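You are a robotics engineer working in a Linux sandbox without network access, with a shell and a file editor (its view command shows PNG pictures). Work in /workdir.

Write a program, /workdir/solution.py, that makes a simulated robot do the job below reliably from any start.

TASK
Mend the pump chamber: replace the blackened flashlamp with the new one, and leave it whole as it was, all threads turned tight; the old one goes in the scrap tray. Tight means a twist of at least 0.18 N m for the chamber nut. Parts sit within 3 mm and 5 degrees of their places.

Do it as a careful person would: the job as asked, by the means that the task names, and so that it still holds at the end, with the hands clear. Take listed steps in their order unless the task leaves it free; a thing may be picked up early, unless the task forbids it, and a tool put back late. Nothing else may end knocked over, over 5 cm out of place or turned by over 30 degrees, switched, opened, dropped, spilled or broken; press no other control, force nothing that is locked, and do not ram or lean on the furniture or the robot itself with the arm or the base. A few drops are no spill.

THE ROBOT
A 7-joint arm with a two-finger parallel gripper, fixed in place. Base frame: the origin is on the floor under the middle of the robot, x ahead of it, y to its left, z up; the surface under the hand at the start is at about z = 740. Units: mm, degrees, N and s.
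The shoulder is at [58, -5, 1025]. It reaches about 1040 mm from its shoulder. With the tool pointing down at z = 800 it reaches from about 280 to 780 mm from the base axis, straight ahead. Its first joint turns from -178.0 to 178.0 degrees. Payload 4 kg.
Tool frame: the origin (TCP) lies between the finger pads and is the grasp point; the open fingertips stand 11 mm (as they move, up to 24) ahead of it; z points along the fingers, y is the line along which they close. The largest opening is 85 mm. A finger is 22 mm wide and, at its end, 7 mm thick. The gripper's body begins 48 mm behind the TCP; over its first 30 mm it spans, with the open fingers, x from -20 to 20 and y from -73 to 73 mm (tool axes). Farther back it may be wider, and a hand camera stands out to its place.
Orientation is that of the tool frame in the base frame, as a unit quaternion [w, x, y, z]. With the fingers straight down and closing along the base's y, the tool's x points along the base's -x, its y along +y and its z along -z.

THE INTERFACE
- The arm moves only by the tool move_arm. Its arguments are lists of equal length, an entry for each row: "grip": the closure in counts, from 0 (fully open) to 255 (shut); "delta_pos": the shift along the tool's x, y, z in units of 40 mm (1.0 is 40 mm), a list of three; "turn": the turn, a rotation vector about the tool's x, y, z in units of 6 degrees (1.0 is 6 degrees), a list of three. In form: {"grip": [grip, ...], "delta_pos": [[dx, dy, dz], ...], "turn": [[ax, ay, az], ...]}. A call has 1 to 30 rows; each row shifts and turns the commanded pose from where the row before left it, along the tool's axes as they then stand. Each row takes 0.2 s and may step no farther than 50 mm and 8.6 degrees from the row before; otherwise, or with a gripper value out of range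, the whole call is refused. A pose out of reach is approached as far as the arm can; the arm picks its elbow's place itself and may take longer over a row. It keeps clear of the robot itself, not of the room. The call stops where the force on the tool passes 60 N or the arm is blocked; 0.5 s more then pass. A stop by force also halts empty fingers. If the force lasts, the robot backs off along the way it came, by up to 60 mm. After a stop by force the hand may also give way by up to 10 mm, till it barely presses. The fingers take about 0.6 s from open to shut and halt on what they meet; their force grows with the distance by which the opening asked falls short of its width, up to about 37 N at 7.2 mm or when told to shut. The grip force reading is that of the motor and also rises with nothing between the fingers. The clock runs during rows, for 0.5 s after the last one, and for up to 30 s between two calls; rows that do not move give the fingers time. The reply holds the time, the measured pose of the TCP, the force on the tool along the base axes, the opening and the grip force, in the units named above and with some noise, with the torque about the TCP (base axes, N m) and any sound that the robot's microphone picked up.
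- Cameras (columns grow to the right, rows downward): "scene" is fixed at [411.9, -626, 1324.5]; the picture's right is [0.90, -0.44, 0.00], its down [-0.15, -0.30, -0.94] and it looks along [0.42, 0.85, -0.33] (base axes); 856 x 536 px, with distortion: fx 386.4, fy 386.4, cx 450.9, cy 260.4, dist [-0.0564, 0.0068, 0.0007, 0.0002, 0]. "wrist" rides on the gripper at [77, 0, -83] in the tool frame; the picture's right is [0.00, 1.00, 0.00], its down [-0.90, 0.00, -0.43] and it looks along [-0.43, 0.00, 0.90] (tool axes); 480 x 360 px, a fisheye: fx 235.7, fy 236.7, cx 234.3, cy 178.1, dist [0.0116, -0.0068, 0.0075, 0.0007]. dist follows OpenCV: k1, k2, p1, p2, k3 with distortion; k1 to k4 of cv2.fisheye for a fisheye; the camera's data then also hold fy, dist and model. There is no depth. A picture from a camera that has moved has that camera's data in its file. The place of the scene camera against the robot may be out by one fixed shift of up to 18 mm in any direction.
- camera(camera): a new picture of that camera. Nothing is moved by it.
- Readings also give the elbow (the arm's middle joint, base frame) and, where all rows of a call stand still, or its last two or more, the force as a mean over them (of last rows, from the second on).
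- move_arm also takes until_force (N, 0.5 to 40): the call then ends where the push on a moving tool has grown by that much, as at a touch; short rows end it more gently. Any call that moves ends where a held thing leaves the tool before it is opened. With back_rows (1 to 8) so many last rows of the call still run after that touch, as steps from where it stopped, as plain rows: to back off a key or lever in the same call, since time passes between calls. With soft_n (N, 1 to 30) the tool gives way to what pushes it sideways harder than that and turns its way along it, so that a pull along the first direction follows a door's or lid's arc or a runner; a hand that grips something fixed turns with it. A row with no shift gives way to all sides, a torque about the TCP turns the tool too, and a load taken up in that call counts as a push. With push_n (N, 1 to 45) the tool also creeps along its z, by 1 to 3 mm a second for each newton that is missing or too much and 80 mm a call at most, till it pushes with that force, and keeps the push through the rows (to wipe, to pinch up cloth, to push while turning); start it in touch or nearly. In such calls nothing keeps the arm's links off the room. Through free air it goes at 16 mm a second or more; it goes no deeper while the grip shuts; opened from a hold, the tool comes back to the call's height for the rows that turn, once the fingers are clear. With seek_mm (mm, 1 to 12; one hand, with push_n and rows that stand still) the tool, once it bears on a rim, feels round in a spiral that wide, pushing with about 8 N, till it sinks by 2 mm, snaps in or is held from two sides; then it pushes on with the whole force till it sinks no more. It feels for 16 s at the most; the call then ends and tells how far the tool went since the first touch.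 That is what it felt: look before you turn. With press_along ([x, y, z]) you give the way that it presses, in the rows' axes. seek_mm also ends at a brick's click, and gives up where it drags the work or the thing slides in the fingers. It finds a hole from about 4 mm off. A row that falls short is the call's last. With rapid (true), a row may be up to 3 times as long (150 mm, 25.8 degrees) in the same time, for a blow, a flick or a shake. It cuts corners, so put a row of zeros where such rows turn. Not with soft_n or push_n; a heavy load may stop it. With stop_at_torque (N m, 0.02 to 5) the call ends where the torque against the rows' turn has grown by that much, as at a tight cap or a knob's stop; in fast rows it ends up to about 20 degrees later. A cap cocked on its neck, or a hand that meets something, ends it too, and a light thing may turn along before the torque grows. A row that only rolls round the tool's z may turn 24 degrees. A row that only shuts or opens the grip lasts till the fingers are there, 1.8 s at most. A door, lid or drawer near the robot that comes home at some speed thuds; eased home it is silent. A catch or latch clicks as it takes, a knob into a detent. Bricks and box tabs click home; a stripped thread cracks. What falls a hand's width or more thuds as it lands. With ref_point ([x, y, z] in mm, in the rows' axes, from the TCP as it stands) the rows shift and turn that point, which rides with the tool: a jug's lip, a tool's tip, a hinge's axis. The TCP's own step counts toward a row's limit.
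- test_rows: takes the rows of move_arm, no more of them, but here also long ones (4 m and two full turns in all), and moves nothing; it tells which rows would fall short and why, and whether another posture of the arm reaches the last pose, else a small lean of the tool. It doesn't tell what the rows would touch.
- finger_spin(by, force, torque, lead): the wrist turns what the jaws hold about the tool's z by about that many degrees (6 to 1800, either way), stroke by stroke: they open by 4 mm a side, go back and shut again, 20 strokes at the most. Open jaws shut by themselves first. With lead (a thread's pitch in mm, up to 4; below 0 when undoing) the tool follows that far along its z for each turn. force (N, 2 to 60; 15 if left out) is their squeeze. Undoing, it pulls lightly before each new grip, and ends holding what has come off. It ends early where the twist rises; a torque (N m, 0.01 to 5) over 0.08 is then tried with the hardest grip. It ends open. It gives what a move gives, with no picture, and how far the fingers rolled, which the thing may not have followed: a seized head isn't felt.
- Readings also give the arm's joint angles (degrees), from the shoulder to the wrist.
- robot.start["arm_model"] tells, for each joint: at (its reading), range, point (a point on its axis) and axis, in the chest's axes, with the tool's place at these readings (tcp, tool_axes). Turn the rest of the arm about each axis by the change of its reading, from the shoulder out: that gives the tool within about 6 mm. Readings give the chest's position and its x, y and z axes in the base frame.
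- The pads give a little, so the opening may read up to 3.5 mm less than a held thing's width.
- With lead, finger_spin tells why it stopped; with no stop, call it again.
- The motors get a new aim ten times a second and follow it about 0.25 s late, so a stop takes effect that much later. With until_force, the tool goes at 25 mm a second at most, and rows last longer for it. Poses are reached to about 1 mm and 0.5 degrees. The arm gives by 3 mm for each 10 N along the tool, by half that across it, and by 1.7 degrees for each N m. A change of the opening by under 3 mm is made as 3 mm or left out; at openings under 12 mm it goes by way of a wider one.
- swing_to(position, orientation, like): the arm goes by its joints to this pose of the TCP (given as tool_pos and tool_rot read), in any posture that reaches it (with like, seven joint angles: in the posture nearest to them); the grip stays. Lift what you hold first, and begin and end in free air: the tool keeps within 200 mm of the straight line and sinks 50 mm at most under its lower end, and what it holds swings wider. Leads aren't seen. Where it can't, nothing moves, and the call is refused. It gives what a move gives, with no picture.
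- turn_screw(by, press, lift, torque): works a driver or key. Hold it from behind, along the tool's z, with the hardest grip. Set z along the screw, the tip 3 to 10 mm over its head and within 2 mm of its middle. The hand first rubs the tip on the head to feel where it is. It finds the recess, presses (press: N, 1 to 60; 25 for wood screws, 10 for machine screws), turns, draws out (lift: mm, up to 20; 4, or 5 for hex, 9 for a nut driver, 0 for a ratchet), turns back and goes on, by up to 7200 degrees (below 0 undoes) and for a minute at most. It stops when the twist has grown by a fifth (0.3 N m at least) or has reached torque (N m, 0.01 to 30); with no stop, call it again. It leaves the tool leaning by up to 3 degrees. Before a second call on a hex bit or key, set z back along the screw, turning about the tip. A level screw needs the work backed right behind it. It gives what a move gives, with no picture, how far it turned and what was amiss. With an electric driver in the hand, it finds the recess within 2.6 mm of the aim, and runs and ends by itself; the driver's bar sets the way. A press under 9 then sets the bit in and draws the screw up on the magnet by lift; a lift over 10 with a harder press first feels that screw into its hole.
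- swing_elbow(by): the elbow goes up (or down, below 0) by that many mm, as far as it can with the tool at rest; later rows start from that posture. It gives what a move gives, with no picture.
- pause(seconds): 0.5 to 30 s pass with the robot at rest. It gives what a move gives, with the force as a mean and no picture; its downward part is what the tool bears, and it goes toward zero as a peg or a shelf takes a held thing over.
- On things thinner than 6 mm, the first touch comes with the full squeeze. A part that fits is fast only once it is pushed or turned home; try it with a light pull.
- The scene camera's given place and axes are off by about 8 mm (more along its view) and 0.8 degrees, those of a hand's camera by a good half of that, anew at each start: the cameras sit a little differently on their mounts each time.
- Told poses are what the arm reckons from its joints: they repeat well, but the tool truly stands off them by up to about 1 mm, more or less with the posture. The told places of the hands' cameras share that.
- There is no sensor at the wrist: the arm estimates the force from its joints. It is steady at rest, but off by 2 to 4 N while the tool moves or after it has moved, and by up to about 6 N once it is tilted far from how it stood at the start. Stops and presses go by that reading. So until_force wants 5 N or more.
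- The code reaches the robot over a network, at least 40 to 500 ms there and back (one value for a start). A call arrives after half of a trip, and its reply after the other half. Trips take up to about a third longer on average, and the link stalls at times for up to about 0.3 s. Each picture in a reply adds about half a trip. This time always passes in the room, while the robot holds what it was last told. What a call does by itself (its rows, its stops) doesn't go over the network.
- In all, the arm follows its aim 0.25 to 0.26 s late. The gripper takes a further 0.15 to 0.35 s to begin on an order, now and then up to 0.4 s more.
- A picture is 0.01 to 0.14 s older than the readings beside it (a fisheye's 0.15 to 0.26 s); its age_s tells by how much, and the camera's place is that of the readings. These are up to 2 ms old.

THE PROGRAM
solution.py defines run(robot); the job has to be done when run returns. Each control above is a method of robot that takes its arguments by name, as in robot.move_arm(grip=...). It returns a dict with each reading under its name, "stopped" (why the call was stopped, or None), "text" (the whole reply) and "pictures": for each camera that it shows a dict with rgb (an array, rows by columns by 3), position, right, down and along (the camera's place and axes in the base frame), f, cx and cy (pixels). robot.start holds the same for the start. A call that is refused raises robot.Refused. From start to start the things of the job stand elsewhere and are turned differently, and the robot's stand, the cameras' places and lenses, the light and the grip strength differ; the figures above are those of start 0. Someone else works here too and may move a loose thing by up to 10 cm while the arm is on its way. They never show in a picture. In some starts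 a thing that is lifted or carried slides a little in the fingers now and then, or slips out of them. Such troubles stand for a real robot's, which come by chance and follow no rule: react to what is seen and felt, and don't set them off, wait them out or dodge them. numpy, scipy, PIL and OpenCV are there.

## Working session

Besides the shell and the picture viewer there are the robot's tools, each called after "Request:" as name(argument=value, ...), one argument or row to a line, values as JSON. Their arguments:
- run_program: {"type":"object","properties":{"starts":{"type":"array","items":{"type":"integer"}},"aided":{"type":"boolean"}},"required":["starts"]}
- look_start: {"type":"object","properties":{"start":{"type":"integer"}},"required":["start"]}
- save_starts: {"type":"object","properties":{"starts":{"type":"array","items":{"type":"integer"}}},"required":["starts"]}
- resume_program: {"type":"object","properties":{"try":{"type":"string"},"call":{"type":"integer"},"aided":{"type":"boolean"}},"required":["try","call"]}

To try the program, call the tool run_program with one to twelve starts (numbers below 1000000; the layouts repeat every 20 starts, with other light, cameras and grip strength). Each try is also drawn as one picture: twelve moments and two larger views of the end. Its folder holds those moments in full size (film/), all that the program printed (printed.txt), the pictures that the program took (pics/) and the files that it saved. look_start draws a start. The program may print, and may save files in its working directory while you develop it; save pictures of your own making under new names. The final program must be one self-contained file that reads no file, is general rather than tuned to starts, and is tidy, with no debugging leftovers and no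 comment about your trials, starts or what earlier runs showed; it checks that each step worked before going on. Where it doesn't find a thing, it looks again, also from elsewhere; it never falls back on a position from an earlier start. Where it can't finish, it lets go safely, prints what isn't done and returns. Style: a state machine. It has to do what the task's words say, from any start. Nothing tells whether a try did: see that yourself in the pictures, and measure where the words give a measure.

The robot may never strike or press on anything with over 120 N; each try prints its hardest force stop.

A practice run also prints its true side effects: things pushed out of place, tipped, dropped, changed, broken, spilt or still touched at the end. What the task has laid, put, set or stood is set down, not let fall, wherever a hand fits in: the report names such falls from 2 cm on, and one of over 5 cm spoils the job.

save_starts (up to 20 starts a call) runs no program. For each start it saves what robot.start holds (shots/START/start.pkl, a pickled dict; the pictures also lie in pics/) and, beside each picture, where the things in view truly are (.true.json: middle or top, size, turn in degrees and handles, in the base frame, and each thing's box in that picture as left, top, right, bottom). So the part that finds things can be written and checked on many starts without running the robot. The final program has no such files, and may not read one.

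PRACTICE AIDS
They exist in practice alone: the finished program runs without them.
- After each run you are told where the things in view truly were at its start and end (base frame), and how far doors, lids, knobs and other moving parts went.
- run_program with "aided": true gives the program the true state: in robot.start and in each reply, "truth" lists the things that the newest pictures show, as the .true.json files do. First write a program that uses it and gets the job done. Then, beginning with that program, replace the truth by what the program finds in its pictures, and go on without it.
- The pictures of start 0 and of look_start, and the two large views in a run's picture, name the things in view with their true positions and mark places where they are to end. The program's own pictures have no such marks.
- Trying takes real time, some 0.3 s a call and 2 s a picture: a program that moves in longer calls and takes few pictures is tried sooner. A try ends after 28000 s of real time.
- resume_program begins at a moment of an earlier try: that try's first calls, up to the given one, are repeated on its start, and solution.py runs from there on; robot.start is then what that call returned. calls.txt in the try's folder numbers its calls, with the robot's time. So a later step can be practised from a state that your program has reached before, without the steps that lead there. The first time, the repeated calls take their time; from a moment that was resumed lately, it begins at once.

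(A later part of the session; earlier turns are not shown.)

```bash
cd /workdir; for s in 28 31 12 4; do echo "== $s"; grep -E "DROP|PRINT|found|STOP|SOUND" runs/027_start$s/log.txt | cut -c1-170; done
```

```text
== 28
   50.1 found new lamp #11 [56.91, 110.49, 6.0] 146.66 true-est [-0.9, 0.3, -0.5] yaw 147.0 tilt 0
   54.4 found scrap tray #13 [-271.54, 83.55, 11.0] -82.68 true-est [-0.6, 2.8, -0.5] yaw -83.0 tilt 0
  122.0 PRINT Another go to take off the nuts: the pose is out of reach
  206.5 PRINT Another go to take off the nuts: the pose is out of reach
  398.6 PRINT Another go to take off the nuts: the pose is out of reach
  472.8 PRINT Another go to take off the nuts: the pose is out of reach
  545.5 PRINT Another go to take off the nuts: the pose is out of reach
  713.5 PRINT DROP reflector lift 19.7 ([-2, 5, 40], -88.0, 8)
  713.5 PRINT Another go to take out the reflector: drop
  738.0 found reflector #71 [-1.75, 7.95, 41.86] -87.43 true-est [-2.5, 0.5, -1.4] yaw -88.0 tilt 8
  765.0 PRINT DROP reflector mid 0.2 None
  765.0 PRINT Another go to take out the reflector: drop
  789.4 found reflector #80 [2.06, 13.87, 23.73] -89.96 
  805.5 PRINT Another go to take out the reflector: the fingers did not shut on the reflector
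  831.3 PRINT Another go to take out the reflector: the reflector is no longer between the fingers
  854.8 PRINT Another go to take out the reflector: the fingers met something on the way down to the reflector
  885.6 found reflector #98 [-34.25, 132.1, 15.0] -178.18 
  901.6 PRINT Another go to take out the reflector: the fingers met something on the way down to the reflector
  934.4 found reflector #105 [-87.44, 99.66, 15.0] -178.55 
  947.2 PRINT Another go to take out the reflector: the reflector is no longer between the fingers
  951.9 PRINT Stopped: too many goes to take out the reflector. Not done: take out the reflector; find the red contact; lay the old lamp in the scrap tray; fit the new la
== 31
   61.6 found new lamp #12 [195.65, 12.35, 6.0] 115.89 true-est [-0.1, -0.3, -0.1] yaw 116.0 tilt 0
   70.2 found scrap tray #14 [-275.01, 113.78, 11.0] -75.35 true-est [0.9, 2.2, -0.1] yaw -75.0 tilt 0
  172.6 PRINT Another go to take off the nuts: the pose is out of reach
  245.2 PRINT Another go to take off the nuts: the pose is out of reach
  476.6 PRINT Another go to take off the nuts: the pose is out of reach
  560.9 PRINT Another go to take off the nuts: the pose is out of reach
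  658.4 PRINT DROP nut lift 27.6 ([-81, 0, 74], -32.0, 0)
  658.4 PRINT Another go to take off the nuts: drop
  688.4 found nut #52 [-80.96, -0.2, 73.98] -48.06 true-est [0.1, 0.1, -0.1] yaw -32.0 tilt 0
  769.2 PRINT DROP cover down 32.7 ([1, -89, 17], -84.0, 0)
  769.2 PRINT Another go to take off the cover: drop
  782.2 PRINT Another go to take off the cover: the bench has no room for the cover
  790.0 PRINT Another go to take off the cover: the bench has no room for the cover
  797.9 PRINT Another go to take off the cover: the bench has no room for the cover
  805.6 PRINT Another go to take off the cover: the bench has no room for the cover
  813.4 PRINT Another go to take off the cover: the bench has no room for the cover
  821.3 PRINT Another go to take off the cover: the bench has no room for the cover
  825.1 PRINT Stopped: too many goes to take off the cover. Not done: take off the cover; take out the reflector; find the red contact; lay the old lamp in the scrap tray
== 12
   59.3 found new lamp #12 [14.89, 119.75, 6.0] 175.03 true-est [0.9, 1.1, 0.3] yaw 175.0 tilt 0
   67.2 found scrap tray #14 [-267.27, 96.55, 11.0] -67.88 true-est [-0.0, 3.8, 0.3] yaw -68.0 tilt 0
  159.4 PRINT Another go to take off the nuts: the pose is out of reach
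  253.9 PRINT Another go to take off the nuts: the pose is out of reach
  337.7 PRINT DROP nut lift 12.1 ([80, 0, 74], 159.0, 0)
  337.7 PRINT Another go to take off the nuts: drop
  366.5 found nut #34 [80.93, -0.12, 73.54] -127.38 true-est [0.0, 0.6, 0.8] yaw 159.0 tilt 0
  484.6 PRINT Another go to take off the nuts: the pose is out of reach
  577.5 PRINT Another go to take off the nuts: the pose is out of reach
  680.7 SOUND heard thud
  685.8 PRINT DROP nut mid 0.2 ([-285, 7, 7], -62.0, 180)
  685.8 PRINT Another go to take off the nuts: drop
  689.8 PRINT Stopped: too many goes to take off the nuts. Not done: take off the nuts; take off the cover; take out the reflector; find the red contact; lay the old lamp
== 4
   59.1 found new lamp #11 [152.42, 28.42, 6.0] -1.62 true-est [-1.3, -1.0, 0.4] yaw -1.0 tilt 0
   65.2 found scrap tray #13 [-182.44, 111.31, 11.0] -73.31 true-est [0.3, 2.0, 0.4] yaw -73.0 tilt 0
  148.1 PRINT Another go to take off the nuts: the pose is out of reach
  237.4 PRINT Another go to take off the nuts: the pose is out of reach
  313.4 PRINT Another go to take off the nuts: the pose is out of reach
  494.1 PRINT Another go to take off the nuts: the pose is out of reach
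  572.3 PRINT Another go to take off the nuts: the pose is out of reach
  661.1 PRINT Another go to take off the nuts: the pose is out of reach
  664.9 PRINT Stopped: too many goes to take off the nuts. Not done: take off the nuts; take off the cover; take out the reflector; find the red contact; lay the old lamp
```

```bash
cd /workdir && head -30 runs/027_start4/log.txt | cut -c1-170; sed -n 40,100p runs/027_start4/calls.txt | cut -c1-200
```

```text
   25.5 touch True [-0.08, -0.91, 23.85] [1.7, -2.0, -1.4]
   27.4 felt 800.6 60.6
   27.4 STATE -> CALIBRATE
   51.8 STATE -> TAKE_STOCK
   51.8 cal [-1.98, -0.14, -3.47] [490.64, -19.6, 739.6] -89.92 [1.0, 1.0, 1.0]
   59.1 found new lamp #11 [152.42, 28.42, 6.0] -1.62 true-est [-1.3, -1.0, 0.4] yaw -1.0 tilt 0
   65.2 found scrap tray #13 [-182.44, 111.31, 11.0] -73.31 true-est [0.3, 2.0, 0.4] yaw -73.0 tilt 0
   65.2 STATE -> REMOVE_NUT
   71.1 park nut [82.0, 90.0, 7.0]
   84.5 touch True [-0.45, -0.3, 20.1] [0.3, -1.9, 1.1]
   86.4 felt 814.7 75.1
   90.0 sees approach nut seated #16 True q 0.89 shift [-0.08, -0.5] true-est [-0.7, 0.1, 0.3] yaw -90.0 tilt 0
   95.2 sees approach nut seated #17 True q 0.89 shift [-0.21, 0.02] true-est [-0.5, 0.1, 0.3] yaw -90.0 tilt 0
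  148.1 PRINT Another go to take off the nuts: the pose is out of reach
  161.0 park nut [82.0, 90.0, 7.0]
  173.9 touch True [-0.06, -0.53, 22.3] [0.0, -1.6, 0.8]
  175.9 felt 816.9 77.3
  179.6 sees approach nut seated #20 True q 0.91 shift [0.1, 0.42] true-est [-0.6, -0.3, 0.1] yaw 0.0 tilt 0
  184.6 sees approach nut seated #21 True q 0.97 shift [0.12, -0.37] true-est [-0.7, 0.0, 0.1] yaw 0.0 tilt 0
  237.4 PRINT Another go to take off the nuts: the pose is out of reach
  250.1 park nut [82.0, 92.0, 7.0]
  262.6 touch True [-0.48, 0.12, 24.7] [0.5, -0.7, 1.0]
  264.5 felt 819.3 79.7
  268.0 sees approach nut seated #24 True q 1.0 shift [0.02, 0.24] true-est [-0.7, -0.2, -0.3] yaw 89.0 tilt 0
  272.9 sees approach nut seated #25 True q 0.98 shift [-0.3, -0.14] true-est [-0.4, -0.1, -0.3] yaw 89.0 tilt 0
  313.4 PRINT Another go to take off the nuts: the pose is out of reach
  326.1 park nut [82.0, 88.0, 7.0]
  338.8 touch True [0.29, -0.18, 26.3] [-1.5, 0.1, 1.8]
  340.7 felt 820.9 81.3
  344.1 sees approach nut seated #28 True q 1.0 shift [0.4, 0.29] true-est [-0.8, -0.4, 0.1] yaw -25.0 tilt 0
40 84.5 s move_arm
41 86.4 s move_arm
42 87.9 s move_arm
43 90.0 s move_arm
44 90.4 s camera
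45 92.1 s move_arm
46 95.2 s move_arm
47 95.5 s camera
48 97.3 s move_arm
49 100.2 s move_arm
50 102.1 s move_arm
51 105.6 s move_arm
52 107.9 s move_arm
53 109.3 s move_arm
54 112.6 s move_arm
55 114.7 s move_arm
56 117.8 s move_arm
57 120.5 s move_arm
58 122.0 s move_arm
59 125.2 s move_arm
60 127.1 s move_arm
61 130.2 s move_arm
62 132.9 s move_arm
63 134.3 s move_arm
64 138.2 s move_arm
65 140.1 s move_arm
66 143.2 s move_arm
67 146.6 s move_arm
68 148.1 s move_arm
69 150.2 s move_arm
70 152.1 s move_arm
71 156.4 s move_arm
72 158.6 s move_arm
73 159.0 s camera
74 161.0 s move_arm
75 161.5 s camera
76 165.6 s move_arm
77 167.9 s move_arm
78 172.5 s move_arm
79 173.9 s move_arm
80 175.9 s move_arm
81 177.4 s move_arm
82 179.6 s move_arm
83 180.0 s camera
84 181.7 s move_arm
85 184.6 s move_arm
86 185.0 s camera
87 186.8 s move_arm
88 189.7 s move_arm
89 191.6 s move_arm
90 195.5 s move_arm
91 198.0 s move_arm
92 199.4 s move_arm
93 202.8 s move_arm
94 204.7 s move_arm
95 208.0 s move_arm
96 210.7 s move_arm
97 212.2 s move_arm
98 215.4 s move_arm
99 217.2 s move_arm
100 220.4 s move_arm
```

```bash
cd /workdir && for s in 17 19 13 6 1 35 9 22; do echo "== $s"; grep -E "DROP|PRINT|found|STOP|SOUND|tighten" runs/027_start$s/log.txt | grep -v -E "out of reach|: drop|found scrap" | cut -c1-150; done
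```

```text
== 17
   50.0 found new lamp #11 [140.05, -57.83, 6.0] -5.55 true-est [-1.5, -0.5, 0.0] yaw -5.0 tilt 0
  869.6 PRINT DROP nut lift 30.6 ([61, 96, 7], 103.0, 180)
  884.0 found nut #102 [60.8, 96.52, 2.78] -0.06 true-est [-1.0, -0.5, 4.2] yaw 103.0 tilt 180
  895.4 found nut #106 [60.98, 96.53, 3.6] -0.06 true-est [-1.0, -0.4, 3.4] yaw 103.0 tilt 180
  907.1 found nut #110 [60.87, 96.7, 3.07] -0.06 true-est [-1.2, -0.5, 3.9] yaw 103.0 tilt 180
  907.1 PRINT Another go to set the nuts on their studs: the nut can't be made out from close by
  921.7 found nut #114 [60.95, 96.32, 2.81] -0.06 true-est [-0.8, -0.4, 4.2] yaw 103.0 tilt 180
  933.1 found nut #118 [60.85, 96.4, 3.53] -0.06 true-est [-0.9, -0.5, 3.5] yaw 103.0 tilt 180
  944.9 found nut #122 [60.88, 96.61, 2.86] -0.06 true-est [-1.1, -0.5, 4.1] yaw 103.0 tilt 180
  944.9 PRINT Another go to set the nuts on their studs: the nut can't be made out from close by
  959.2 found nut #126 [60.77, 96.56, 3.06] -0.06 true-est [-1.0, -0.6, 3.9] yaw 103.0 tilt 180
  971.3 found nut #130 [60.91, 96.7, 3.62] -0.06 true-est [-1.2, -0.4, 3.4] yaw 103.0 tilt 180
  983.1 found nut #134 [61.06, 96.89, 3.53] -0.06 true-est [-1.3, -0.3, 3.5] yaw 103.0 tilt 180
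  983.1 PRINT Another go to set the nuts on their studs: the nut can't be made out from close by
  997.8 found nut #138 [60.89, 96.64, 3.92] -0.06 true-est [-1.1, -0.5, 3.1] yaw 103.0 tilt 180
 1009.4 found nut #142 [60.94, 96.65, 3.42] -0.06 true-est [-1.1, -0.4, 3.6] yaw 103.0 tilt 180
 1020.5 found nut #146 [60.85, 96.52, 2.88] -0.06 true-est [-1.0, -0.5, 4.1] yaw 103.0 tilt 180
 1020.5 PRINT Another go to set the nuts on their studs: the nut can't be made out from close by
 1035.2 found nut #150 [61.03, 96.61, 4.05] -0.06 true-est [-1.1, -0.3, 3.0] yaw 103.0 tilt 180
 1046.6 found nut #154 [60.76, 97.03, 3.88] -0.06 true-est [-1.5, -0.6, 3.1] yaw 103.0 tilt 180
 1058.4 found nut #158 [60.94, 96.67, 2.94] -0.06 true-est [-1.1, -0.4, 4.1] yaw 103.0 tilt 180
 1058.4 PRINT Another go to set the nuts on their studs: the nut can't be made out from close by
 1073.2 found nut #162 [60.93, 96.59, 3.56] -0.06 true-est [-1.0, -0.4, 3.4] yaw 103.0 tilt 180
 1085.2 found nut #166 [61.2, 96.74, 3.63] -0.06 true-est [-1.2, -0.1, 3.4] yaw 103.0 tilt 180
 1096.8 found nut #170 [60.91, 96.42, 2.77] -0.06 true-est [-0.9, -0.4, 4.2] yaw 103.0 tilt 180
 1096.8 PRINT Another go to set the nuts on their studs: the nut can't be made out from close by
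 1100.6 PRINT Stopped: too many goes to set the nuts on their studs. Not done: set the nuts on their studs; screw the nuts down; turn the nuts tight; 
== 19
   60.0 found new lamp #12 [61.9, 125.45, 6.0] 81.22 true-est [-0.9, -0.2, 0.0] yaw 81.0 tilt 0
  806.3 PRINT DROP reflector down 28.4 ([166, -48, 15], -87.0, 0)
  835.9 found reflector #72 [166.26, -47.02, 15.0] -86.9 true-est [-0.5, 0.3, 0.0] yaw -87.0 tilt 0
  922.3 PRINT DROP old lamp lift 11.1 ([0, 0, 40], -90.0, 11)
  943.3 PRINT Another go to lay the old lamp in the scrap tray: the old lamp is no longer between the fingers
  966.1 PRINT Another go to lay the old lamp in the scrap tray: the fingers did not shut on the old lamp
  986.8 PRINT Another go to lay the old lamp in the scrap tray: the old lamp is no longer between the fingers
 1009.6 PRINT Another go to lay the old lamp in the scrap tray: the fingers did not shut on the old lamp
 1030.3 PRINT Another go to lay the old lamp in the scrap tray: the old lamp is no longer between the fingers
 1050.7 PRINT Another go to lay the old lamp in the scrap tray: the old lamp is no longer between the fingers
 1054.6 PRINT Stopped: too many goes to lay the old lamp in the scrap tray. Not done: lay the old lamp in the scrap tray; fit the new lamp; put back t
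== 13
   54.0 found new lamp #12 [21.47, 125.87, 6.0] -87.21 true-est [0.3, -0.7, 0.1] yaw -87.0 tilt 0
  307.4 PRINT DROP nut lift 16.9 ([81, 0, 74], -44.0, 0)
  332.3 found nut #34 [81.15, -0.16, 74.0] -127.98 true-est [0.3, 0.0, 0.1] yaw -44.0 tilt 0
  758.3 PRINT DROP old lamp lift 38.5 ([0, 0, 40], -90.0, 79)
  782.4 found old lamp #84 [-0.26, -0.33, 39.83] -89.92 true-est [0.5, -0.4, 0.3] yaw -90.0 tilt 79
  852.8 PRINT DROP new lamp mid 0.3 ([15, 95, 6], -89.0, 7)
  867.9 found new lamp #98 [15.52, 95.16, 6.0] -88.46 true-est [0.0, 0.4, 0.1] yaw -89.0 tilt 7
  885.7 PRINT Another go to fit the new lamp: the fingers met something on the way down to the new lamp
 1013.0 found nut #124 [43.14, 67.58, 7.0] 0.02 true-est [0.6, 0.0, 0.1] yaw -96.0 tilt 0
 1230.4 PRINT DROP nut lift 24.8 ([-31, 73, 7], 88.0, 0)
 1244.2 found nut #142 [-31.59, 72.8, 7.0] 0.02 true-est [0.4, -0.7, 0.1] yaw 88.0 tilt 0
 1487.5 tighten 0.24 [0.12, 0.08, 0.16, 0.13] [-0.13, -0.15, -0.13, -0.05]
 1530.7 tighten 0.17 [0.09, 0.01, 0.1, -0.11] [-0.17, -0.18, -0.07, -0.17]
 1530.7 PRINT Another go to turn the nuts tight: the twist on a nut reads too low
 1579.9 tighten 0.12 [-0.3, 0.06, 0.01, -0.01] [-0.15, -0.16, -0.13, -0.27]
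 1579.9 PRINT Another go to turn the nuts tight: the twist on a nut reads too low
 1628.4 tighten 0.12 [0.15, -0.33, 0.14, 0.0] [-0.09, -0.07, -0.11, -0.23]
 1628.4 PRINT Another go to turn the nuts tight: the twist on a nut reads too low
 1673.4 tighten 0.22 [0.16, 0.09, 0.08, 0.13] [-0.09, -0.1, -0.13, -0.1]
 1683.7 PRINT The new lamp is in, the chamber is shut and tight, and the old lamp is in the scrap tray.
== 6
   55.3 found new lamp #12 [178.22, -72.42, 6.0] -116.18 true-est [-0.2, -0.9, -0.1] yaw -116.0 tilt 0
  813.5 PRINT DROP new lamp lift 14.5 ([178, -74, 6], -116.0, 8)
  830.4 found new lamp #81 [178.5, -73.76, 6.0] -116.17 true-est [0.1, 0.3, -0.1] yaw -116.0 tilt 8
  861.8 PRINT DROP new lamp lift 8.8 ([179, -74, 6], -116.0, 11)
  879.4 found new lamp #88 [178.78, -73.85, 6.0] -115.92 true-est [0.2, -0.4, -0.1] yaw -116.0 tilt 11
  995.1 PRINT DROP cover lift 30.1 ([55, 99, 17], -93.0, 0)
 1011.9 found cover #109 [55.02, 99.32, 17.5] -92.67 true-est [-0.2, 0.2, -0.6] yaw -93.0 tilt 0
 1535.9 tighten 0.29 [0.24, 0.26, 0.19, 0.48] [0.13, -0.03, -0.03, -0.05]
 1582.0 tighten 0.08 [0.18, 0.11, 0.25, 0.19] [0.18, -0.04, 0.09, 0.16]
 1582.0 PRINT Another go to turn the nuts tight: the twist on a nut reads too low
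 1630.1 tighten 0.04 [0.02, -0.04, 0.02, 0.37] [-0.01, 0.03, 0.06, 0.13]
 1630.1 PRINT Another go to turn the nuts tight: the twist on a nut reads too low
 1679.6 tighten 0.24 [0.32, -0.09, 0.28, 0.21] [0.15, -0.18, -0.15, -0.04]
 1691.0 PRINT The new lamp is in, the chamber is shut and tight, and the old lamp is in the scrap tray.
== 1
   53.9 found new lamp #12 [302.06, -4.14, 6.0] 135.85 true-est [-0.0, -1.0, 0.0] yaw 136.0 tilt 0
  608.3 PRINT Stopped: too many goes to take off the nuts. Not done: take off the nuts; take off the cover; take out the reflector; find the red conta
== 35
   59.1 found new lamp #12 [255.79, -50.76, 6.0] 57.94 true-est [1.0, -0.5, 0.8] yaw 58.0 tilt 0
  632.3 PRINT Stopped: too many goes to take off the nuts. Not done: take off the nuts; take off the cover; take out the reflector; find the red conta
== 9
   56.4 found new lamp #12 [24.93, 131.9, 6.0] -76.64 true-est [0.2, -1.4, 0.2] yaw -77.0 tilt 0
  329.7 PRINT DROP nut lift 27.6 ([81, 0, 74], 16.0, 0)
  356.9 found nut #34 [80.84, -0.07, 73.94] -125.08 true-est [0.2, -0.4, 0.3] yaw 16.0 tilt 0
  379.4 PRINT DROP nut lift 39.8 ([81, 0, 74], 28.0, 0)
  403.8 found nut #43 [81.04, 0.01, 73.95] -59.61 true-est [0.1, -0.2, 0.3] yaw 28.0 tilt 0
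  589.8 PRINT Stopped: too many goes to take off the nuts. Not done: take off the nuts; take off the cover; take out the reflector; find the red conta
== 22
   59.7 found new lamp #11 [-4.65, 95.66, 6.0] 113.4 true-est [-1.7, 1.1, -0.3] yaw 114.0 tilt 0
  338.5 PRINT DROP nut lift 25.8 ([80, -1, 74], 165.0, 0)
  368.1 found nut #33 [81.38, -0.25, 73.6] 49.47 true-est [-0.7, 1.0, 0.1] yaw 165.0 tilt 0
  652.5 PRINT Stopped: too many goes to take off the nuts. Not done: take off the nuts; take off the cover; take out the reflector; find the red conta
```

```bash
cd /workdir && ls runs | sed 's/_start.*//' | sort | uniq -c | tr '\n' ' '; echo; grep -h -E "STOP" runs/02[0-6]*/log.txt | cut -c9-220 | sed 's/[0-9.]\+/N/g' | sort | uniq -c | sort -rn | head -20; d=$(ls -d runs/023* | head -3); for r in $d; do echo $r; grep -E "spin|tighten" $r/log.txt | cut -c1-200; done; cat src/twist.py; cat dev/t11.py
```

```text
      1 002       1 003       1 004       1 005       1 006       1 007       1 008       1 009       1 010       1 011       1 012       1 013       1 014       1 015       1 016       1 017       1 018      12 019       4 020       1 021       8 022      12 023       1 024       2 025      12 027 
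     24 STOP it has come off its thread and is still held
     18 STOP the twist at the wrist rose to the torque asked for
      2 STOP it turns too hard, or the strokes slip, at about N N m
runs/023_start12
  166.5 spin -1080.0 ('', 910.0) [540.1, -151.4, 830.3] 38.5 0.1
  235.5 spin -1080.0 ('', 730.0) [540.2, -151.6, 832.5] 38.5 0.0
  285.6 spin -664.0 ('it has come off its thread and is still held', 550.0) [539.6, -151.4, 839.8] 25.9 37.7
  414.4 spin -1080.0 ('', 750.0) [540.2, 10.9, 830.2] 38.5 0.1
  484.7 spin -1080.0 ('', 750.0) [540.3, 10.7, 832.6] 38.8 0.1
  552.4 spin -768.0 ('it has come off its thread and is still held', 750.0) [539.5, 10.4, 838.7] 25.5 37.9
 1020.1 spin 1080.0 ('', 940.0) [540.0, -152.3, 832.2] 38.8 0.0
 1095.0 spin 1080.0 ('', 940.0) [540.2, -152.3, 830.6] 38.8 0.1
 1134.0 spin 388.0 ('the twist at the wrist rose to the torque asked for', 279.0) [540.3, -152.1, 827.0] 38.8 0.0
 1151.7 spin 109.0 ('the twist at the wrist rose to the torque asked for', 71.0) [539.8, -151.5, 828.3] 39.2 0.0
 1168.7 spin 38.0 ('', 38.0) [540.0, -151.8, 827.3] 38.5 0.0
 1297.4 spin 1080.0 ('', 930.0) [540.9, 9.6, 833.1] 38.5 0.1
 1371.6 spin 1080.0 ('', 930.0) [540.8, 9.9, 826.8] 38.5 0.0
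 1412.9 spin 408.0 ('the twist at the wrist rose to the torque asked for', 328.0) [540.3, 9.4, 829.2] 38.8 0.0
 1433.3 spin 80.0 ('', 80.0) [540.4, 10.3, 827.5] 38.5 0.1
 1492.2 tighten -0.11 [-0.02, 0.05, -0.3, -0.24, -0.37, -0.25, -0.11, 0.04, 0.05, -0.01, -0.18, 0.02, -0.26, -0.07, -0.07, -0.19, -0.13, 0.06, -0.35, -0.37, -0.09]
 1541.0 tighten 0.08 [-0.01, 0.1, -0.09, 0.2, -0.1, -0.09, -0.06, -0.03, -0.11, -0.04, 0.04, 0.12, -0.17, -0.06, 0.01, 0.1, 0.18, -0.14, 0.18, 0.09, -0.06]
 1591.8 tighten -0.01 [-0.06, -0.07, 0.05, -0.02, 0.01, -0.1, 0.02, 0.05, 0.08, -0.17, 0.02, -0.11, 0.0, -0.03, -0.02, -0.03, 0.15, -0.04, -0.24, 0.03, -0.07]
 1642.0 tighten 0.01 [-0.11, 0.06, 0.24, -0.12, 0.02, 0.04, 0.06, -0.14, 0.06, 0.15, -0.11, -0.15, -0.09, -0.06, 0.0, -0.08, 0.27, -0.11, -0.18, -0.09, -0.06]
 1692.9 tighten -0.02 [0.02, 0.15, -0.14, 0.1, -0.17, -0.06, -0.05, -0.08, -0.13, 0.17, -0.09, -0.19, 0.14, 0.05, -0.08, 0.2, 0.03, 0.16, -0.06, -0.29, -0.05]
 1743.7 tighten 0.13 [-0.01, 0.01, 0.11, -0.08, 0.32, 0.15, -0.13, -0.1, 0.09, 0.11, 0.12, -0.13, -0.15, -0.12, 0.02, -0.12, 0.12, 0.2, -0.1, -0.09, 0.01]
 1793.9 tighten 0.06 [-0.05, 0.05, -0.12, 0.1, -0.22, -0.14, -0.06, 0.06, -0.06, 0.22, 0.26, -0.12, 0.19, 0.01, -0.13, 0.02, 0.11, 0.08, -0.22, -0.16, -0.14]
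 1844.8 tighten 0.23 [0.0, 0.17, 0.15, 0.08, -0.05, -0.04, -0.07, 0.03, 0.27, 0.11, -0.09, 0.17, 0.18, -0.1, 0.0, 0.15, 0.47, 0.17, 0.29, 0.38, -0.07]
 1895.5 tighten 0.06 [0.03, -0.1, 0.19, -0.03, -0.07, -0.1, -0.07, -0.14, -0.03, 0.21, 0.03, 0.12, -0.23, -0.04, 0.04, 0.11, 0.11, 0.27, 0.19, -0.12, 0.08]
 1945.7 tighten 0.05 [-0.18, -0.19, 0.09, 0.15, 0.22, 0.03, 0.09, -0.16, -0.31, -0.08, 0.2, 0.19, 0.17, -0.01, -0.06, -0.09, 0.04, 0.01, 0.08, 0.02, 0.05]
 1996.0 tighten 0.1 [-0.06, -0.15, 0.16, -0.27, -0.27, -0.09, -0.12, -0.15, -0.16, 0.28, 0.13, 0.18, 0.3, 0.04, 0.01, 0.09, -0.09, 0.04, -0.01, 0.01, -0.12]
runs/023_start14
  153.7 spin -1080.0 ('', 730.0) [590.0, -52.1, 830.1] 38.4 0.0
  223.1 spin -1080.0 ('', 730.0) [590.6, -51.8, 832.3] 38.4 0.0
  291.1 spin -700.0 ('', 700.0) [590.9, -51.6, 833.8] 38.8 0.0
  357.0 spin -180.0 ('it has come off its thread and is still held', 180.0) [589.8, -52.0, 839.9] 26.0 35.5
  484.1 spin -1080.0 ('', 750.0) [590.5, 109.9, 831.4] 38.4 0.0
  554.5 spin -1080.0 ('', 750.0) [591.0, 110.4, 833.2] 38.8 0.0
  621.8 spin -624.0 ('', 624.0) [591.0, 110.4, 835.1] 38.8 0.0
  684.7 spin -180.0 ('it has come off its thread and is still held', 180.0) [590.5, 110.7, 839.3] 25.7 36.2
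 1106.9 spin 1080.0 ('', 920.0) [590.5, -51.8, 832.9] 38.4 0.0
 1180.4 spin 1080.0 ('', 920.0) [590.3, -51.8, 830.2] 38.8 0.1
 1221.0 spin 428.0 ('the twist at the wrist rose to the torque asked for', 330.0) [590.3, -52.1, 829.6] 38.8 0.1
 1234.9 spin 98.0 ('', 98.0) [590.3, -51.4, 828.4] 38.4 0.1
 1357.8 spin 1080.0 ('', 900.0) [590.7, 110.5, 833.4] 38.4 0.0
 1429.4 spin 1080.0 ('', 900.0) [590.5, 110.6, 829.0] 38.4 0.1
 1482.2 spin 468.0 ('', 468.0) [590.7, 111.0, 826.8] 38.4 0.1
 1538.2 tighten -0.01 [0.11, -0.06, 0.14, 0.18, 0.07, -0.02, 0.1, 0.13, 0.13, 0.13, 0.12, 0.06, -0.22, 0.05, 0.03, -0.13, 0.17, 0.41, 0.13, 0.31, 0.25]
 1584.2 tighten 0.1 [0.16, 0.14, 0.14, 0.26, -0.06, 0.14, 0.0, 0.16, 0.32, 0.16, 0.26, -0.1, 0.07, 0.03, 0.17, 0.24, 0.28, 0.06, 0.12, 0.27, 0.07]
 1631.7 tighten -0.05 [0.05, -0.1, -0.01, -0.17, 0.0, 0.15, 0.04, 0.2, 0.37, 0.17, 0.04, 0.18, 0.1, 0.15, 0.05, 0.12, 0.16, -0.06, 0.28, -0.08, 0.14]
 1679.1 tighten 0.03 [0.08, 0.3, 0.02, 0.01, 0.03, 0.02, 0.03, 0.2, 0.2, 0.22, 0.13, 0.01, 0.01, 0.1, 0.01, 0.21, 0.14, 0.19, 0.3, 0.36, 0.13]
 1726.5 tighten 0.01 [0.16, 0.07, 0.37, 0.14, 0.26, 0.13, 0.16, 0.1, 0.16, 0.09, -0.1, -0.13, 0.18, 0.04, 0.09, -0.05, 0.17, 0.15, 0.27, 0.27, 0.21]
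 1774.7 tighten 0.13 [0.17, 0.15, 0.09, 0.06, 0.18, 0.16, 0.01, 0.24, 0.35, 0.09, 0.26, 0.08, 0.08, 0.09, 0.1, 0.0, 0.39, 0.47, 0.38, 0.37, 0.15]
 1822.2 tighten -0.01 [0.16, 0.01, 0.1, 0.29, -0.05, -0.06, 0.15, 0.05, 0.14, 0.3, 0.24, 0.32, 0.08, 0.16, 0.22, 0.41, 0.27, -0.07, 0.07, 0.1, 0.13]
 1867.9 tighten 0.15 [0.19, 0.29, 0.35, 0.49, 0.19, 0.15, 0.17, 0.22, 0.18, 0.29, 0.14, 0.09, 0.26, 0.09, 0.05, 0.2, 0.34, 0.37, 0.35, 0.34, 0.13]
 1918.2 tighten 0.03 [0.11, -0.03, 0.42, 0.07, 0.3, 0.08, 0.23, 0.05, -0.09, -0.06, 0.03, -0.07, -0.08, 0.03, 0.16, 0.09, 0.29, 0.26, 0.26, 0.31, 0.09]
 1969.0 tighten 0.12 [0.23, 0.34, 0.35, 0.29, 0.32, 0.38, 0.35, -0.04, -0.11, 0.31, 0.28, 0.16, 0.17, -0.01, 0.15, 0.03, 0.5, 0.22, 0.4, 0.3, 0.21]
 2016.9 tighten -0.04 [0.18, 0.31, 0.21, 0.22, -0.13, -0.2, 0.18, 0.09, 0.06, 0.52, 0.37, 0.42, 0.38, 0.33, 0.09, 0.0, -0.02, -0.03, 0.09, 0.33, 0.16]
 2068.4 tighten 0.11 [0.16, 0.33, 0.32, 0.38, 0.4, 0.31, 0.27, 0.13, 0.32, 0.31, 0.27, 0.48, 0.29, 0.32, 0.3, 0.14, 0.48, 0.38, 0.42, 0.49, 0.22]
 2115.8 tighten 0.02 [0.23, 0.15, 0.35, 0.05, 0.22, 0.12, 0.16, 0.06, -0.07, 0.46, 0.32, 0.33, 0.13, 0.26, 0.04, 0.19, 0.06, 0.31, 0.29, 0.01, 0.19]
 2165.3 tighten 0.13 [0.12, 0.16, 0.23, 0.28, 0.46, 0.46, 0.17, 0.2, 0.22, 0.27, 0.47, 0.34, 0.4, 0.22, 0.23, 0.06, 0.24, 0.06, 0.12, 0.28, 0.13]
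runs/023_start16
  168.0 spin -1080.0 ('', 920.0) [490.5, -100.9, 831.9] 38.5 0.0
  237.5 spin -1080.0 ('', 740.0) [490.5, -101.1, 833.7] 38.7 0.1
  288.1 spin -608.0 ('it has come off its thread and is still held', 560.0) [491.2, -100.9, 839.7] 25.5 44.1
  412.2 spin -1080.0 ('', 760.0) [490.9, 61.4, 830.9] 38.5 0.1
  482.1 spin -1080.0 ('', 760.0) [490.8, 61.5, 833.5] 38.5 0.1
  551.5 spin -676.0 ('', 676.0) [490.5, 61.2, 835.3] 38.5 0.1
  975.4 spin 1080.0 ('', 950.0) [490.3, -101.0, 832.1] 38.5 0.1
 1050.0 spin 1080.0 ('', 950.0) [490.4, -101.1, 829.5] 38.5 0.0
 1089.1 spin 368.0 ('the twist at the wrist rose to the torque asked for', 277.0) [490.6, -101.0, 828.8] 38.5 0.0
 1104.1 spin 91.0 ('the twist at the wrist rose to the torque asked for', 1.0) [490.9, -101.1, 827.7] 38.5 0.1
 1117.7 spin 90.0 ('the twist at the wrist rose to the torque asked for', 1.0) [491.0, -101.2, 827.9] 38.5 0.0
 1136.0 spin 89.0 ('', 89.0) [490.7, -101.0, 827.9] 38.5 0.0
 1259.8 spin 1080.0 ('', 930.0) [490.4, 61.0, 832.0] 38.5 0.0
 1334.2 spin 1080.0 ('', 930.0) [490.4, 60.8, 829.7] 38.5 0.0
 1374.5 spin 408.0 ('the twist at the wrist rose to the torque asked for', 340.0) [491.2, 61.4, 828.9] 39.2 0.0
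 1391.7 spin 68.0 ('the twist at the wrist rose to the torque asked for', 1.0) [489.6, 61.6, 827.2] 39.2 0.0
 1409.7 spin 67.0 ('', 67.0) [490.3, 61.3, 828.4] 39.2 0.0
 1466.6 tighten -0.01 [0.35, 0.43, 0.48, 0.18, 0.13, 0.33, 0.3, 0.07, 0.08, 0.56, 0.15, 0.32, 0.27, 0.35, 0.21, 0.28, 0.14, 0.08, 0.47, 0.35, 0.26]
 1512.4 tighten 0.04 [0.28, 0.47, 0.48, 0.47, 0.18, 0.07, 0.22, 0.26, 0.16, 0.45, 0.26, 0.15, 0.4, 0.27, 0.15, 0.05, 0.32, 0.03, 0.11, 0.26, 0.17]
 1566.2 tighten 0.05 [0.16, -0.02, 0.35, 0.01, 0.17, 0.03, 0.53, 0.01, -0.17, 0.52, 0.43, 0.29, 0.54, 0.08, 0.21, 0.16, 0.68, 0.43, 0.31, 0.62, 0.35]
 1611.1 tighten 0.13 [0.26, 0.23, 0.58, 0.18, 0.23, 0.43, 0.28, 0.46, 0.56, 0.53, 0.22, 0.22, 0.48, 0.2, 0.23, 0.15, 0.49, 0.26, 0.56, 0.42, 0.27]
 1658.4 tighten 0.08 [0.35, 0.16, 0.39, 0.56, 0.27, 0.4, 0.3, 0.17, 0.3, 0.45, 0.38, 0.08, 0.18, 0.15, 0.01, 0.14, 0.46, 0.39, 0.25, 0.36, 0.36]
 1705.7 tighten 0.14 [0.21, 0.19, 0.28, 0.49, 0.23, 0.57, 0.23, 0.18, -0.01, 0.32, 0.53, 0.12, 0.49, 0.22, 0.33, 0.11, 0.32, 0.53, 0.28, 0.37, 0.26]
 1755.7 tighten 0.21 [0.35, 0.18, 0.35, 0.21, 0.19, 0.43, 0.1, 0.3, 0.24, 0.45, 0.53, 0.19, 0.34, 0.19, 0.29, 0.13, 0.53, 0.63, 0.28, 0.27, 0.18]
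 1803.4 tighten 0.13 [0.24, -0.01, 0.25, 0.42, 0.24, 0.36, 0.16, 0.26, 0.21, 0.53, 0.41, 0.09, 0.18, 0.2, 0.26, 0.34, 0.26, 0.53, 0.51, 0.5, 0.32]
 1850.5 tighten 0.23 [0.25, 0.18, 0.75, 0.7, 0.55, 0.57, 0.31, 0.28, 0.21, 0.72, 0.38, 0.41, 0.58, 0.4, 0.43, 0.33, 0.38, 0.7, 0.63, 0.58, 0.35]
def _twist(s, r):
    a = s.arm
    for nut in s.nuts:
        s.approach(nut); a.go(place_of(nut.pose) + 19.5 * UP, upright(0)); a.set_gap(0)
        def tq():
            L = []
            for i in range(6): a.rest(3); L.append(a.reply['torque'][2])
            v = a.look(); t = min([t for t in v.truth if 'nut' in t['name']], key=lambda t: norm(t['centre'] - a.position))
            _log('TWIST', a.heading, yaw_of(a.tool), np.array(L), t['yaw'], a.reply['grasp_force'])
        tq()
        for h in (-1, -2, -4, -8, -15, -30):
            a.go(a.position, upright(h)); tq()
        a.set_gap(45); tq(); s.rise()
_wrap(Job, 'fit_nuts', _twist)
from rd import *
for run in sys.argv[1:]:
    L=open(f'../runs/{run}/log.txt').read(); L=L[L.index('-> SET_NUT'):]
    A=[[],[]]
    for t,n in re.findall(r'([0-9.]+) [^\n]*#(\d+)',L):
        v=pic(run,int(n))
        for T in truth(v,'nut'):
            if T['centre'][2]>800: 
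                k=int(T['centre'][1]>v.p['chamber'][1,3]); s=f"{T['yaw']:.0f}@{T['centre'][2]-800:.0f}"
                if not A[k] or A[k][-1][2]!=s: A[k].append([t,t,s])
                else: A[k][-1][1]=t
    print(run)
    for a in A: print('  ',' '.join(f'{float(x):.0f}-{float(y):.0f}:{s}' for x,y,s in a))
```

```bash
cd /workdir && grep -r -h -o -E "it turns too hard[^']*N m" runs/*/log.txt runs/*/printed.txt 2>/dev/null | sort | uniq -c; grep -r -l "turns too hard" runs/*/log.txt runs/*/printed.txt; cd dev; python3 t11.py 023_start12 023_start14 023_start16 027_start13 027_start6 | cut -c1-330; cd ..; grep -h TWIST runs/*/log.txt runs/*/printed.txt | head -40 | cut -c1-160; ls runs/024* runs/025* -d
```

```text
      2 it turns too hard, or the strokes slip, at about 0.45 N m
      2 it turns too hard, or the strokes slip, at about 0.46 N m
runs/020_start12/log.txt
023_start12
   926-926:17@34 928-928:17@35 935-949:17@14 1187-1455:13@8 1499-1554:1@8 1598-1655:0@8 1699-1756:-1@8 1800-1858:-2@8 1904-1908:-4@8 1954-1959:-5@8
   1204-1207:56@34 1214-1227:56@14 1450-1503:40@8 1549-1603:39@8 1650-1704:37@8 1752-1805:36@8 1853-1959:34@8
023_start14
   1016-1019:177@35 1025-1038:177@14 1251-1503:174@8 1544-1596:161@8 1638-1691:160@8 1732-1787:159@8 1828-1981:158@8 2023-2081:157@8 2122-2126:156@8
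   1267-1270:144@35 1277-1289:144@14 1498-1549:129@8 1592-1642:128@8 1687-1737:126@8 1783-1832:125@8 1876-1929:123@8 1977-2027:122@8 2076-2081:120@8 2122-2126:121@8
023_start16
   884-884:37@35 886-886:37@33 893-905:37@14 1152-1430:32@8 1473-1525:19@8 1572-1577:17@8 1619-1623:18@8 1664-1718:16@8 1762-1864:15@8
   1168-1170:-56@35 1177-1190:-56@14 1426-1477:-71@8 1520-1577:-73@8 1619-1668:-75@8 1714-1766:-76@8 1811-1815:-77@8 1857-1864:-79@8
027_start13
   1032-1032:-96@34 1036-1036:175@34 1042-1053:174@14 1114-1118:-109@11 1210-1452:144@8 1493-1591:142@8 1636-1684:143@8
   1263-1263:88@35 1267-1267:-1@34 1273-1284:-2@14 1334-1337:-83@12 1407-1412:179@8 1448-1497:-21@8 1538-1542:-23@8 1587-1591:-25@8 1636-1640:-26@8 1679-1684:-28@8
027_start6
   1078-1078:-38@34 1081-1081:-61@35 1088-1100:-61@14 1168-1172:12@11 1235-1240:92@8 1280-1500:-69@8 1542-1691:-80@8
   1296-1296:90@35 1300-1300:-1@35 1307-1307:-1@14 1312-1319:-2@14 1373-1377:-88@12 1429-1433:-171@9 1496-1546:-20@8 1590-1594:-21@8 1638-1642:-23@8 1686-1691:-24@8
 1452.8 TWIST 0.0 -0.23 [0.25, 0.16, 0.06, 0.2, 0.28, 0.06] -149.0 38.6
 1464.8 TWIST -1.0 -1.26 [0.26, 0.17, 0.15, 0.22, 0.05, 0.2] -148.0 38.2
 1476.8 TWIST -2.0 -1.95 [0.16, 0.2, 0.29, 0.1, 0.12, 0.12] -148.0 37.7
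 1488.8 TWIST -4.0 -4.13 [0.21, 0.19, 0.08, 0.28, 0.28, 0.16] -149.0 38.0
 1500.6 TWIST -8.0 -7.91 [0.13, -0.23, 0.06, 0.12, -0.07, 0.04] -153.0 37.9
 1513.0 TWIST -15.0 -14.82 [0.11, 0.14, 0.28, 0.15, 0.55, 0.16] -158.0 37.4
 1525.6 TWIST -30.0 -30.13 [-0.07, -0.14, 0.18, -0.06, 0.1, 0.09] -161.0 37.5
 1538.1 TWIST -30.0 -30.02 [0.07, 0.06, 0.07, 0.08, 0.08, 0.07] -161.0 0.0
 1568.0 TWIST 0.0 0.11 [0.13, -0.03, 0.33, 0.31, 0.15, 0.11] -136.0 39.2
 1579.9 TWIST -1.0 -1.15 [0.17, 0.33, 0.15, -0.09, 0.02, 0.29] -136.0 38.9
 1593.0 TWIST -2.0 -2.18 [0.21, 0.08, 0.28, 0.08, 0.32, 0.26] -136.0 38.9
 1605.2 TWIST -4.0 -4.24 [0.29, 0.29, -0.07, -0.07, -0.07, 0.3] -136.0 38.2
 1617.1 TWIST -8.0 -8.14 [0.05, 0.29, 0.32, 0.11, 0.13, 0.17] -136.0 38.4
 1629.0 TWIST -15.0 -15.17 [0.36, 0.23, 0.08, 0.02, 0.06, -0.01] -136.0 39.2
 1642.3 TWIST -30.0 -30.49 [-0.04, -0.18, 0.06, 0.03, 0.09, 0.06] -136.0 39.0
 1655.0 TWIST -30.0 -30.27 [0.05, 0.04, 0.06, 0.05, 0.04, 0.04] -135.0 0.0
runs/024_start28
runs/025_start20
runs/025_start28
```

```bash
cd /workdir/dev && python3 rd.py 027_start28 78 79 80 83 98 105 && cp ../v/a.png ../v/b.png; python3 rd.py 027_start17 100 101 102 103; grep -A40 "DROP reflector mid" ../runs/027_start28/log.txt | cut -c1-160 | grep -v PRINT
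```

```text
  775.2 park reflector [-168.0, -52.0, 15.0]
  780.4 sees approach reflector loose #77 False q 0.13 shift [0.18, 0.0] 
  789.4 found reflector #80 [2.06, 13.87, 23.73] -89.96 
  796.6 sees approach reflector loose #81 True q 0.36 shift [-0.89, 1.57] 
  803.8 sees approach reflector loose #82 True q 0.35 shift [-0.06, 2.89] 
  805.5 sees pick_up reflector loose #83 False q 0.31 shift [-0.78, 2.9] 
  818.9 park reflector [-168.0, -52.0, 15.0]
  824.1 sees approach reflector loose #86 True q 0.36 shift [-1.0, 1.33] 
  831.3 sees approach reflector loose #87 False q 0.33 shift [-0.28, -0.03] 
  842.5 park reflector [-168.0, -52.0, 15.0]
  847.7 sees approach reflector loose #90 True q 0.38 shift [-1.03, 1.63] 
  865.8 park reflector [-168.0, -52.0, 15.0]
  871.3 sees approach reflector loose #93 False q 0.34 shift [-1.05, 1.46] 
  885.6 found reflector #98 [-34.25, 132.1, 15.0] -178.18 
  894.6 sees approach reflector loose #99 True q 0.73 shift [-4.07, -0.47] 
  915.3 park reflector [-168.0, -52.0, 15.0]
  923.1 sees approach reflector loose #102 False q 0.0 shift [-0.14, 2.39] 
  934.4 found reflector #105 [-87.44, 99.66, 15.0] -178.55 
  939.5 sees approach reflector loose #106 True q 0.84 shift [4.42, 0.11] 
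  947.2 sees approach reflector loose #107 False q 0.47 shift [-5.6, -0.33] 
```

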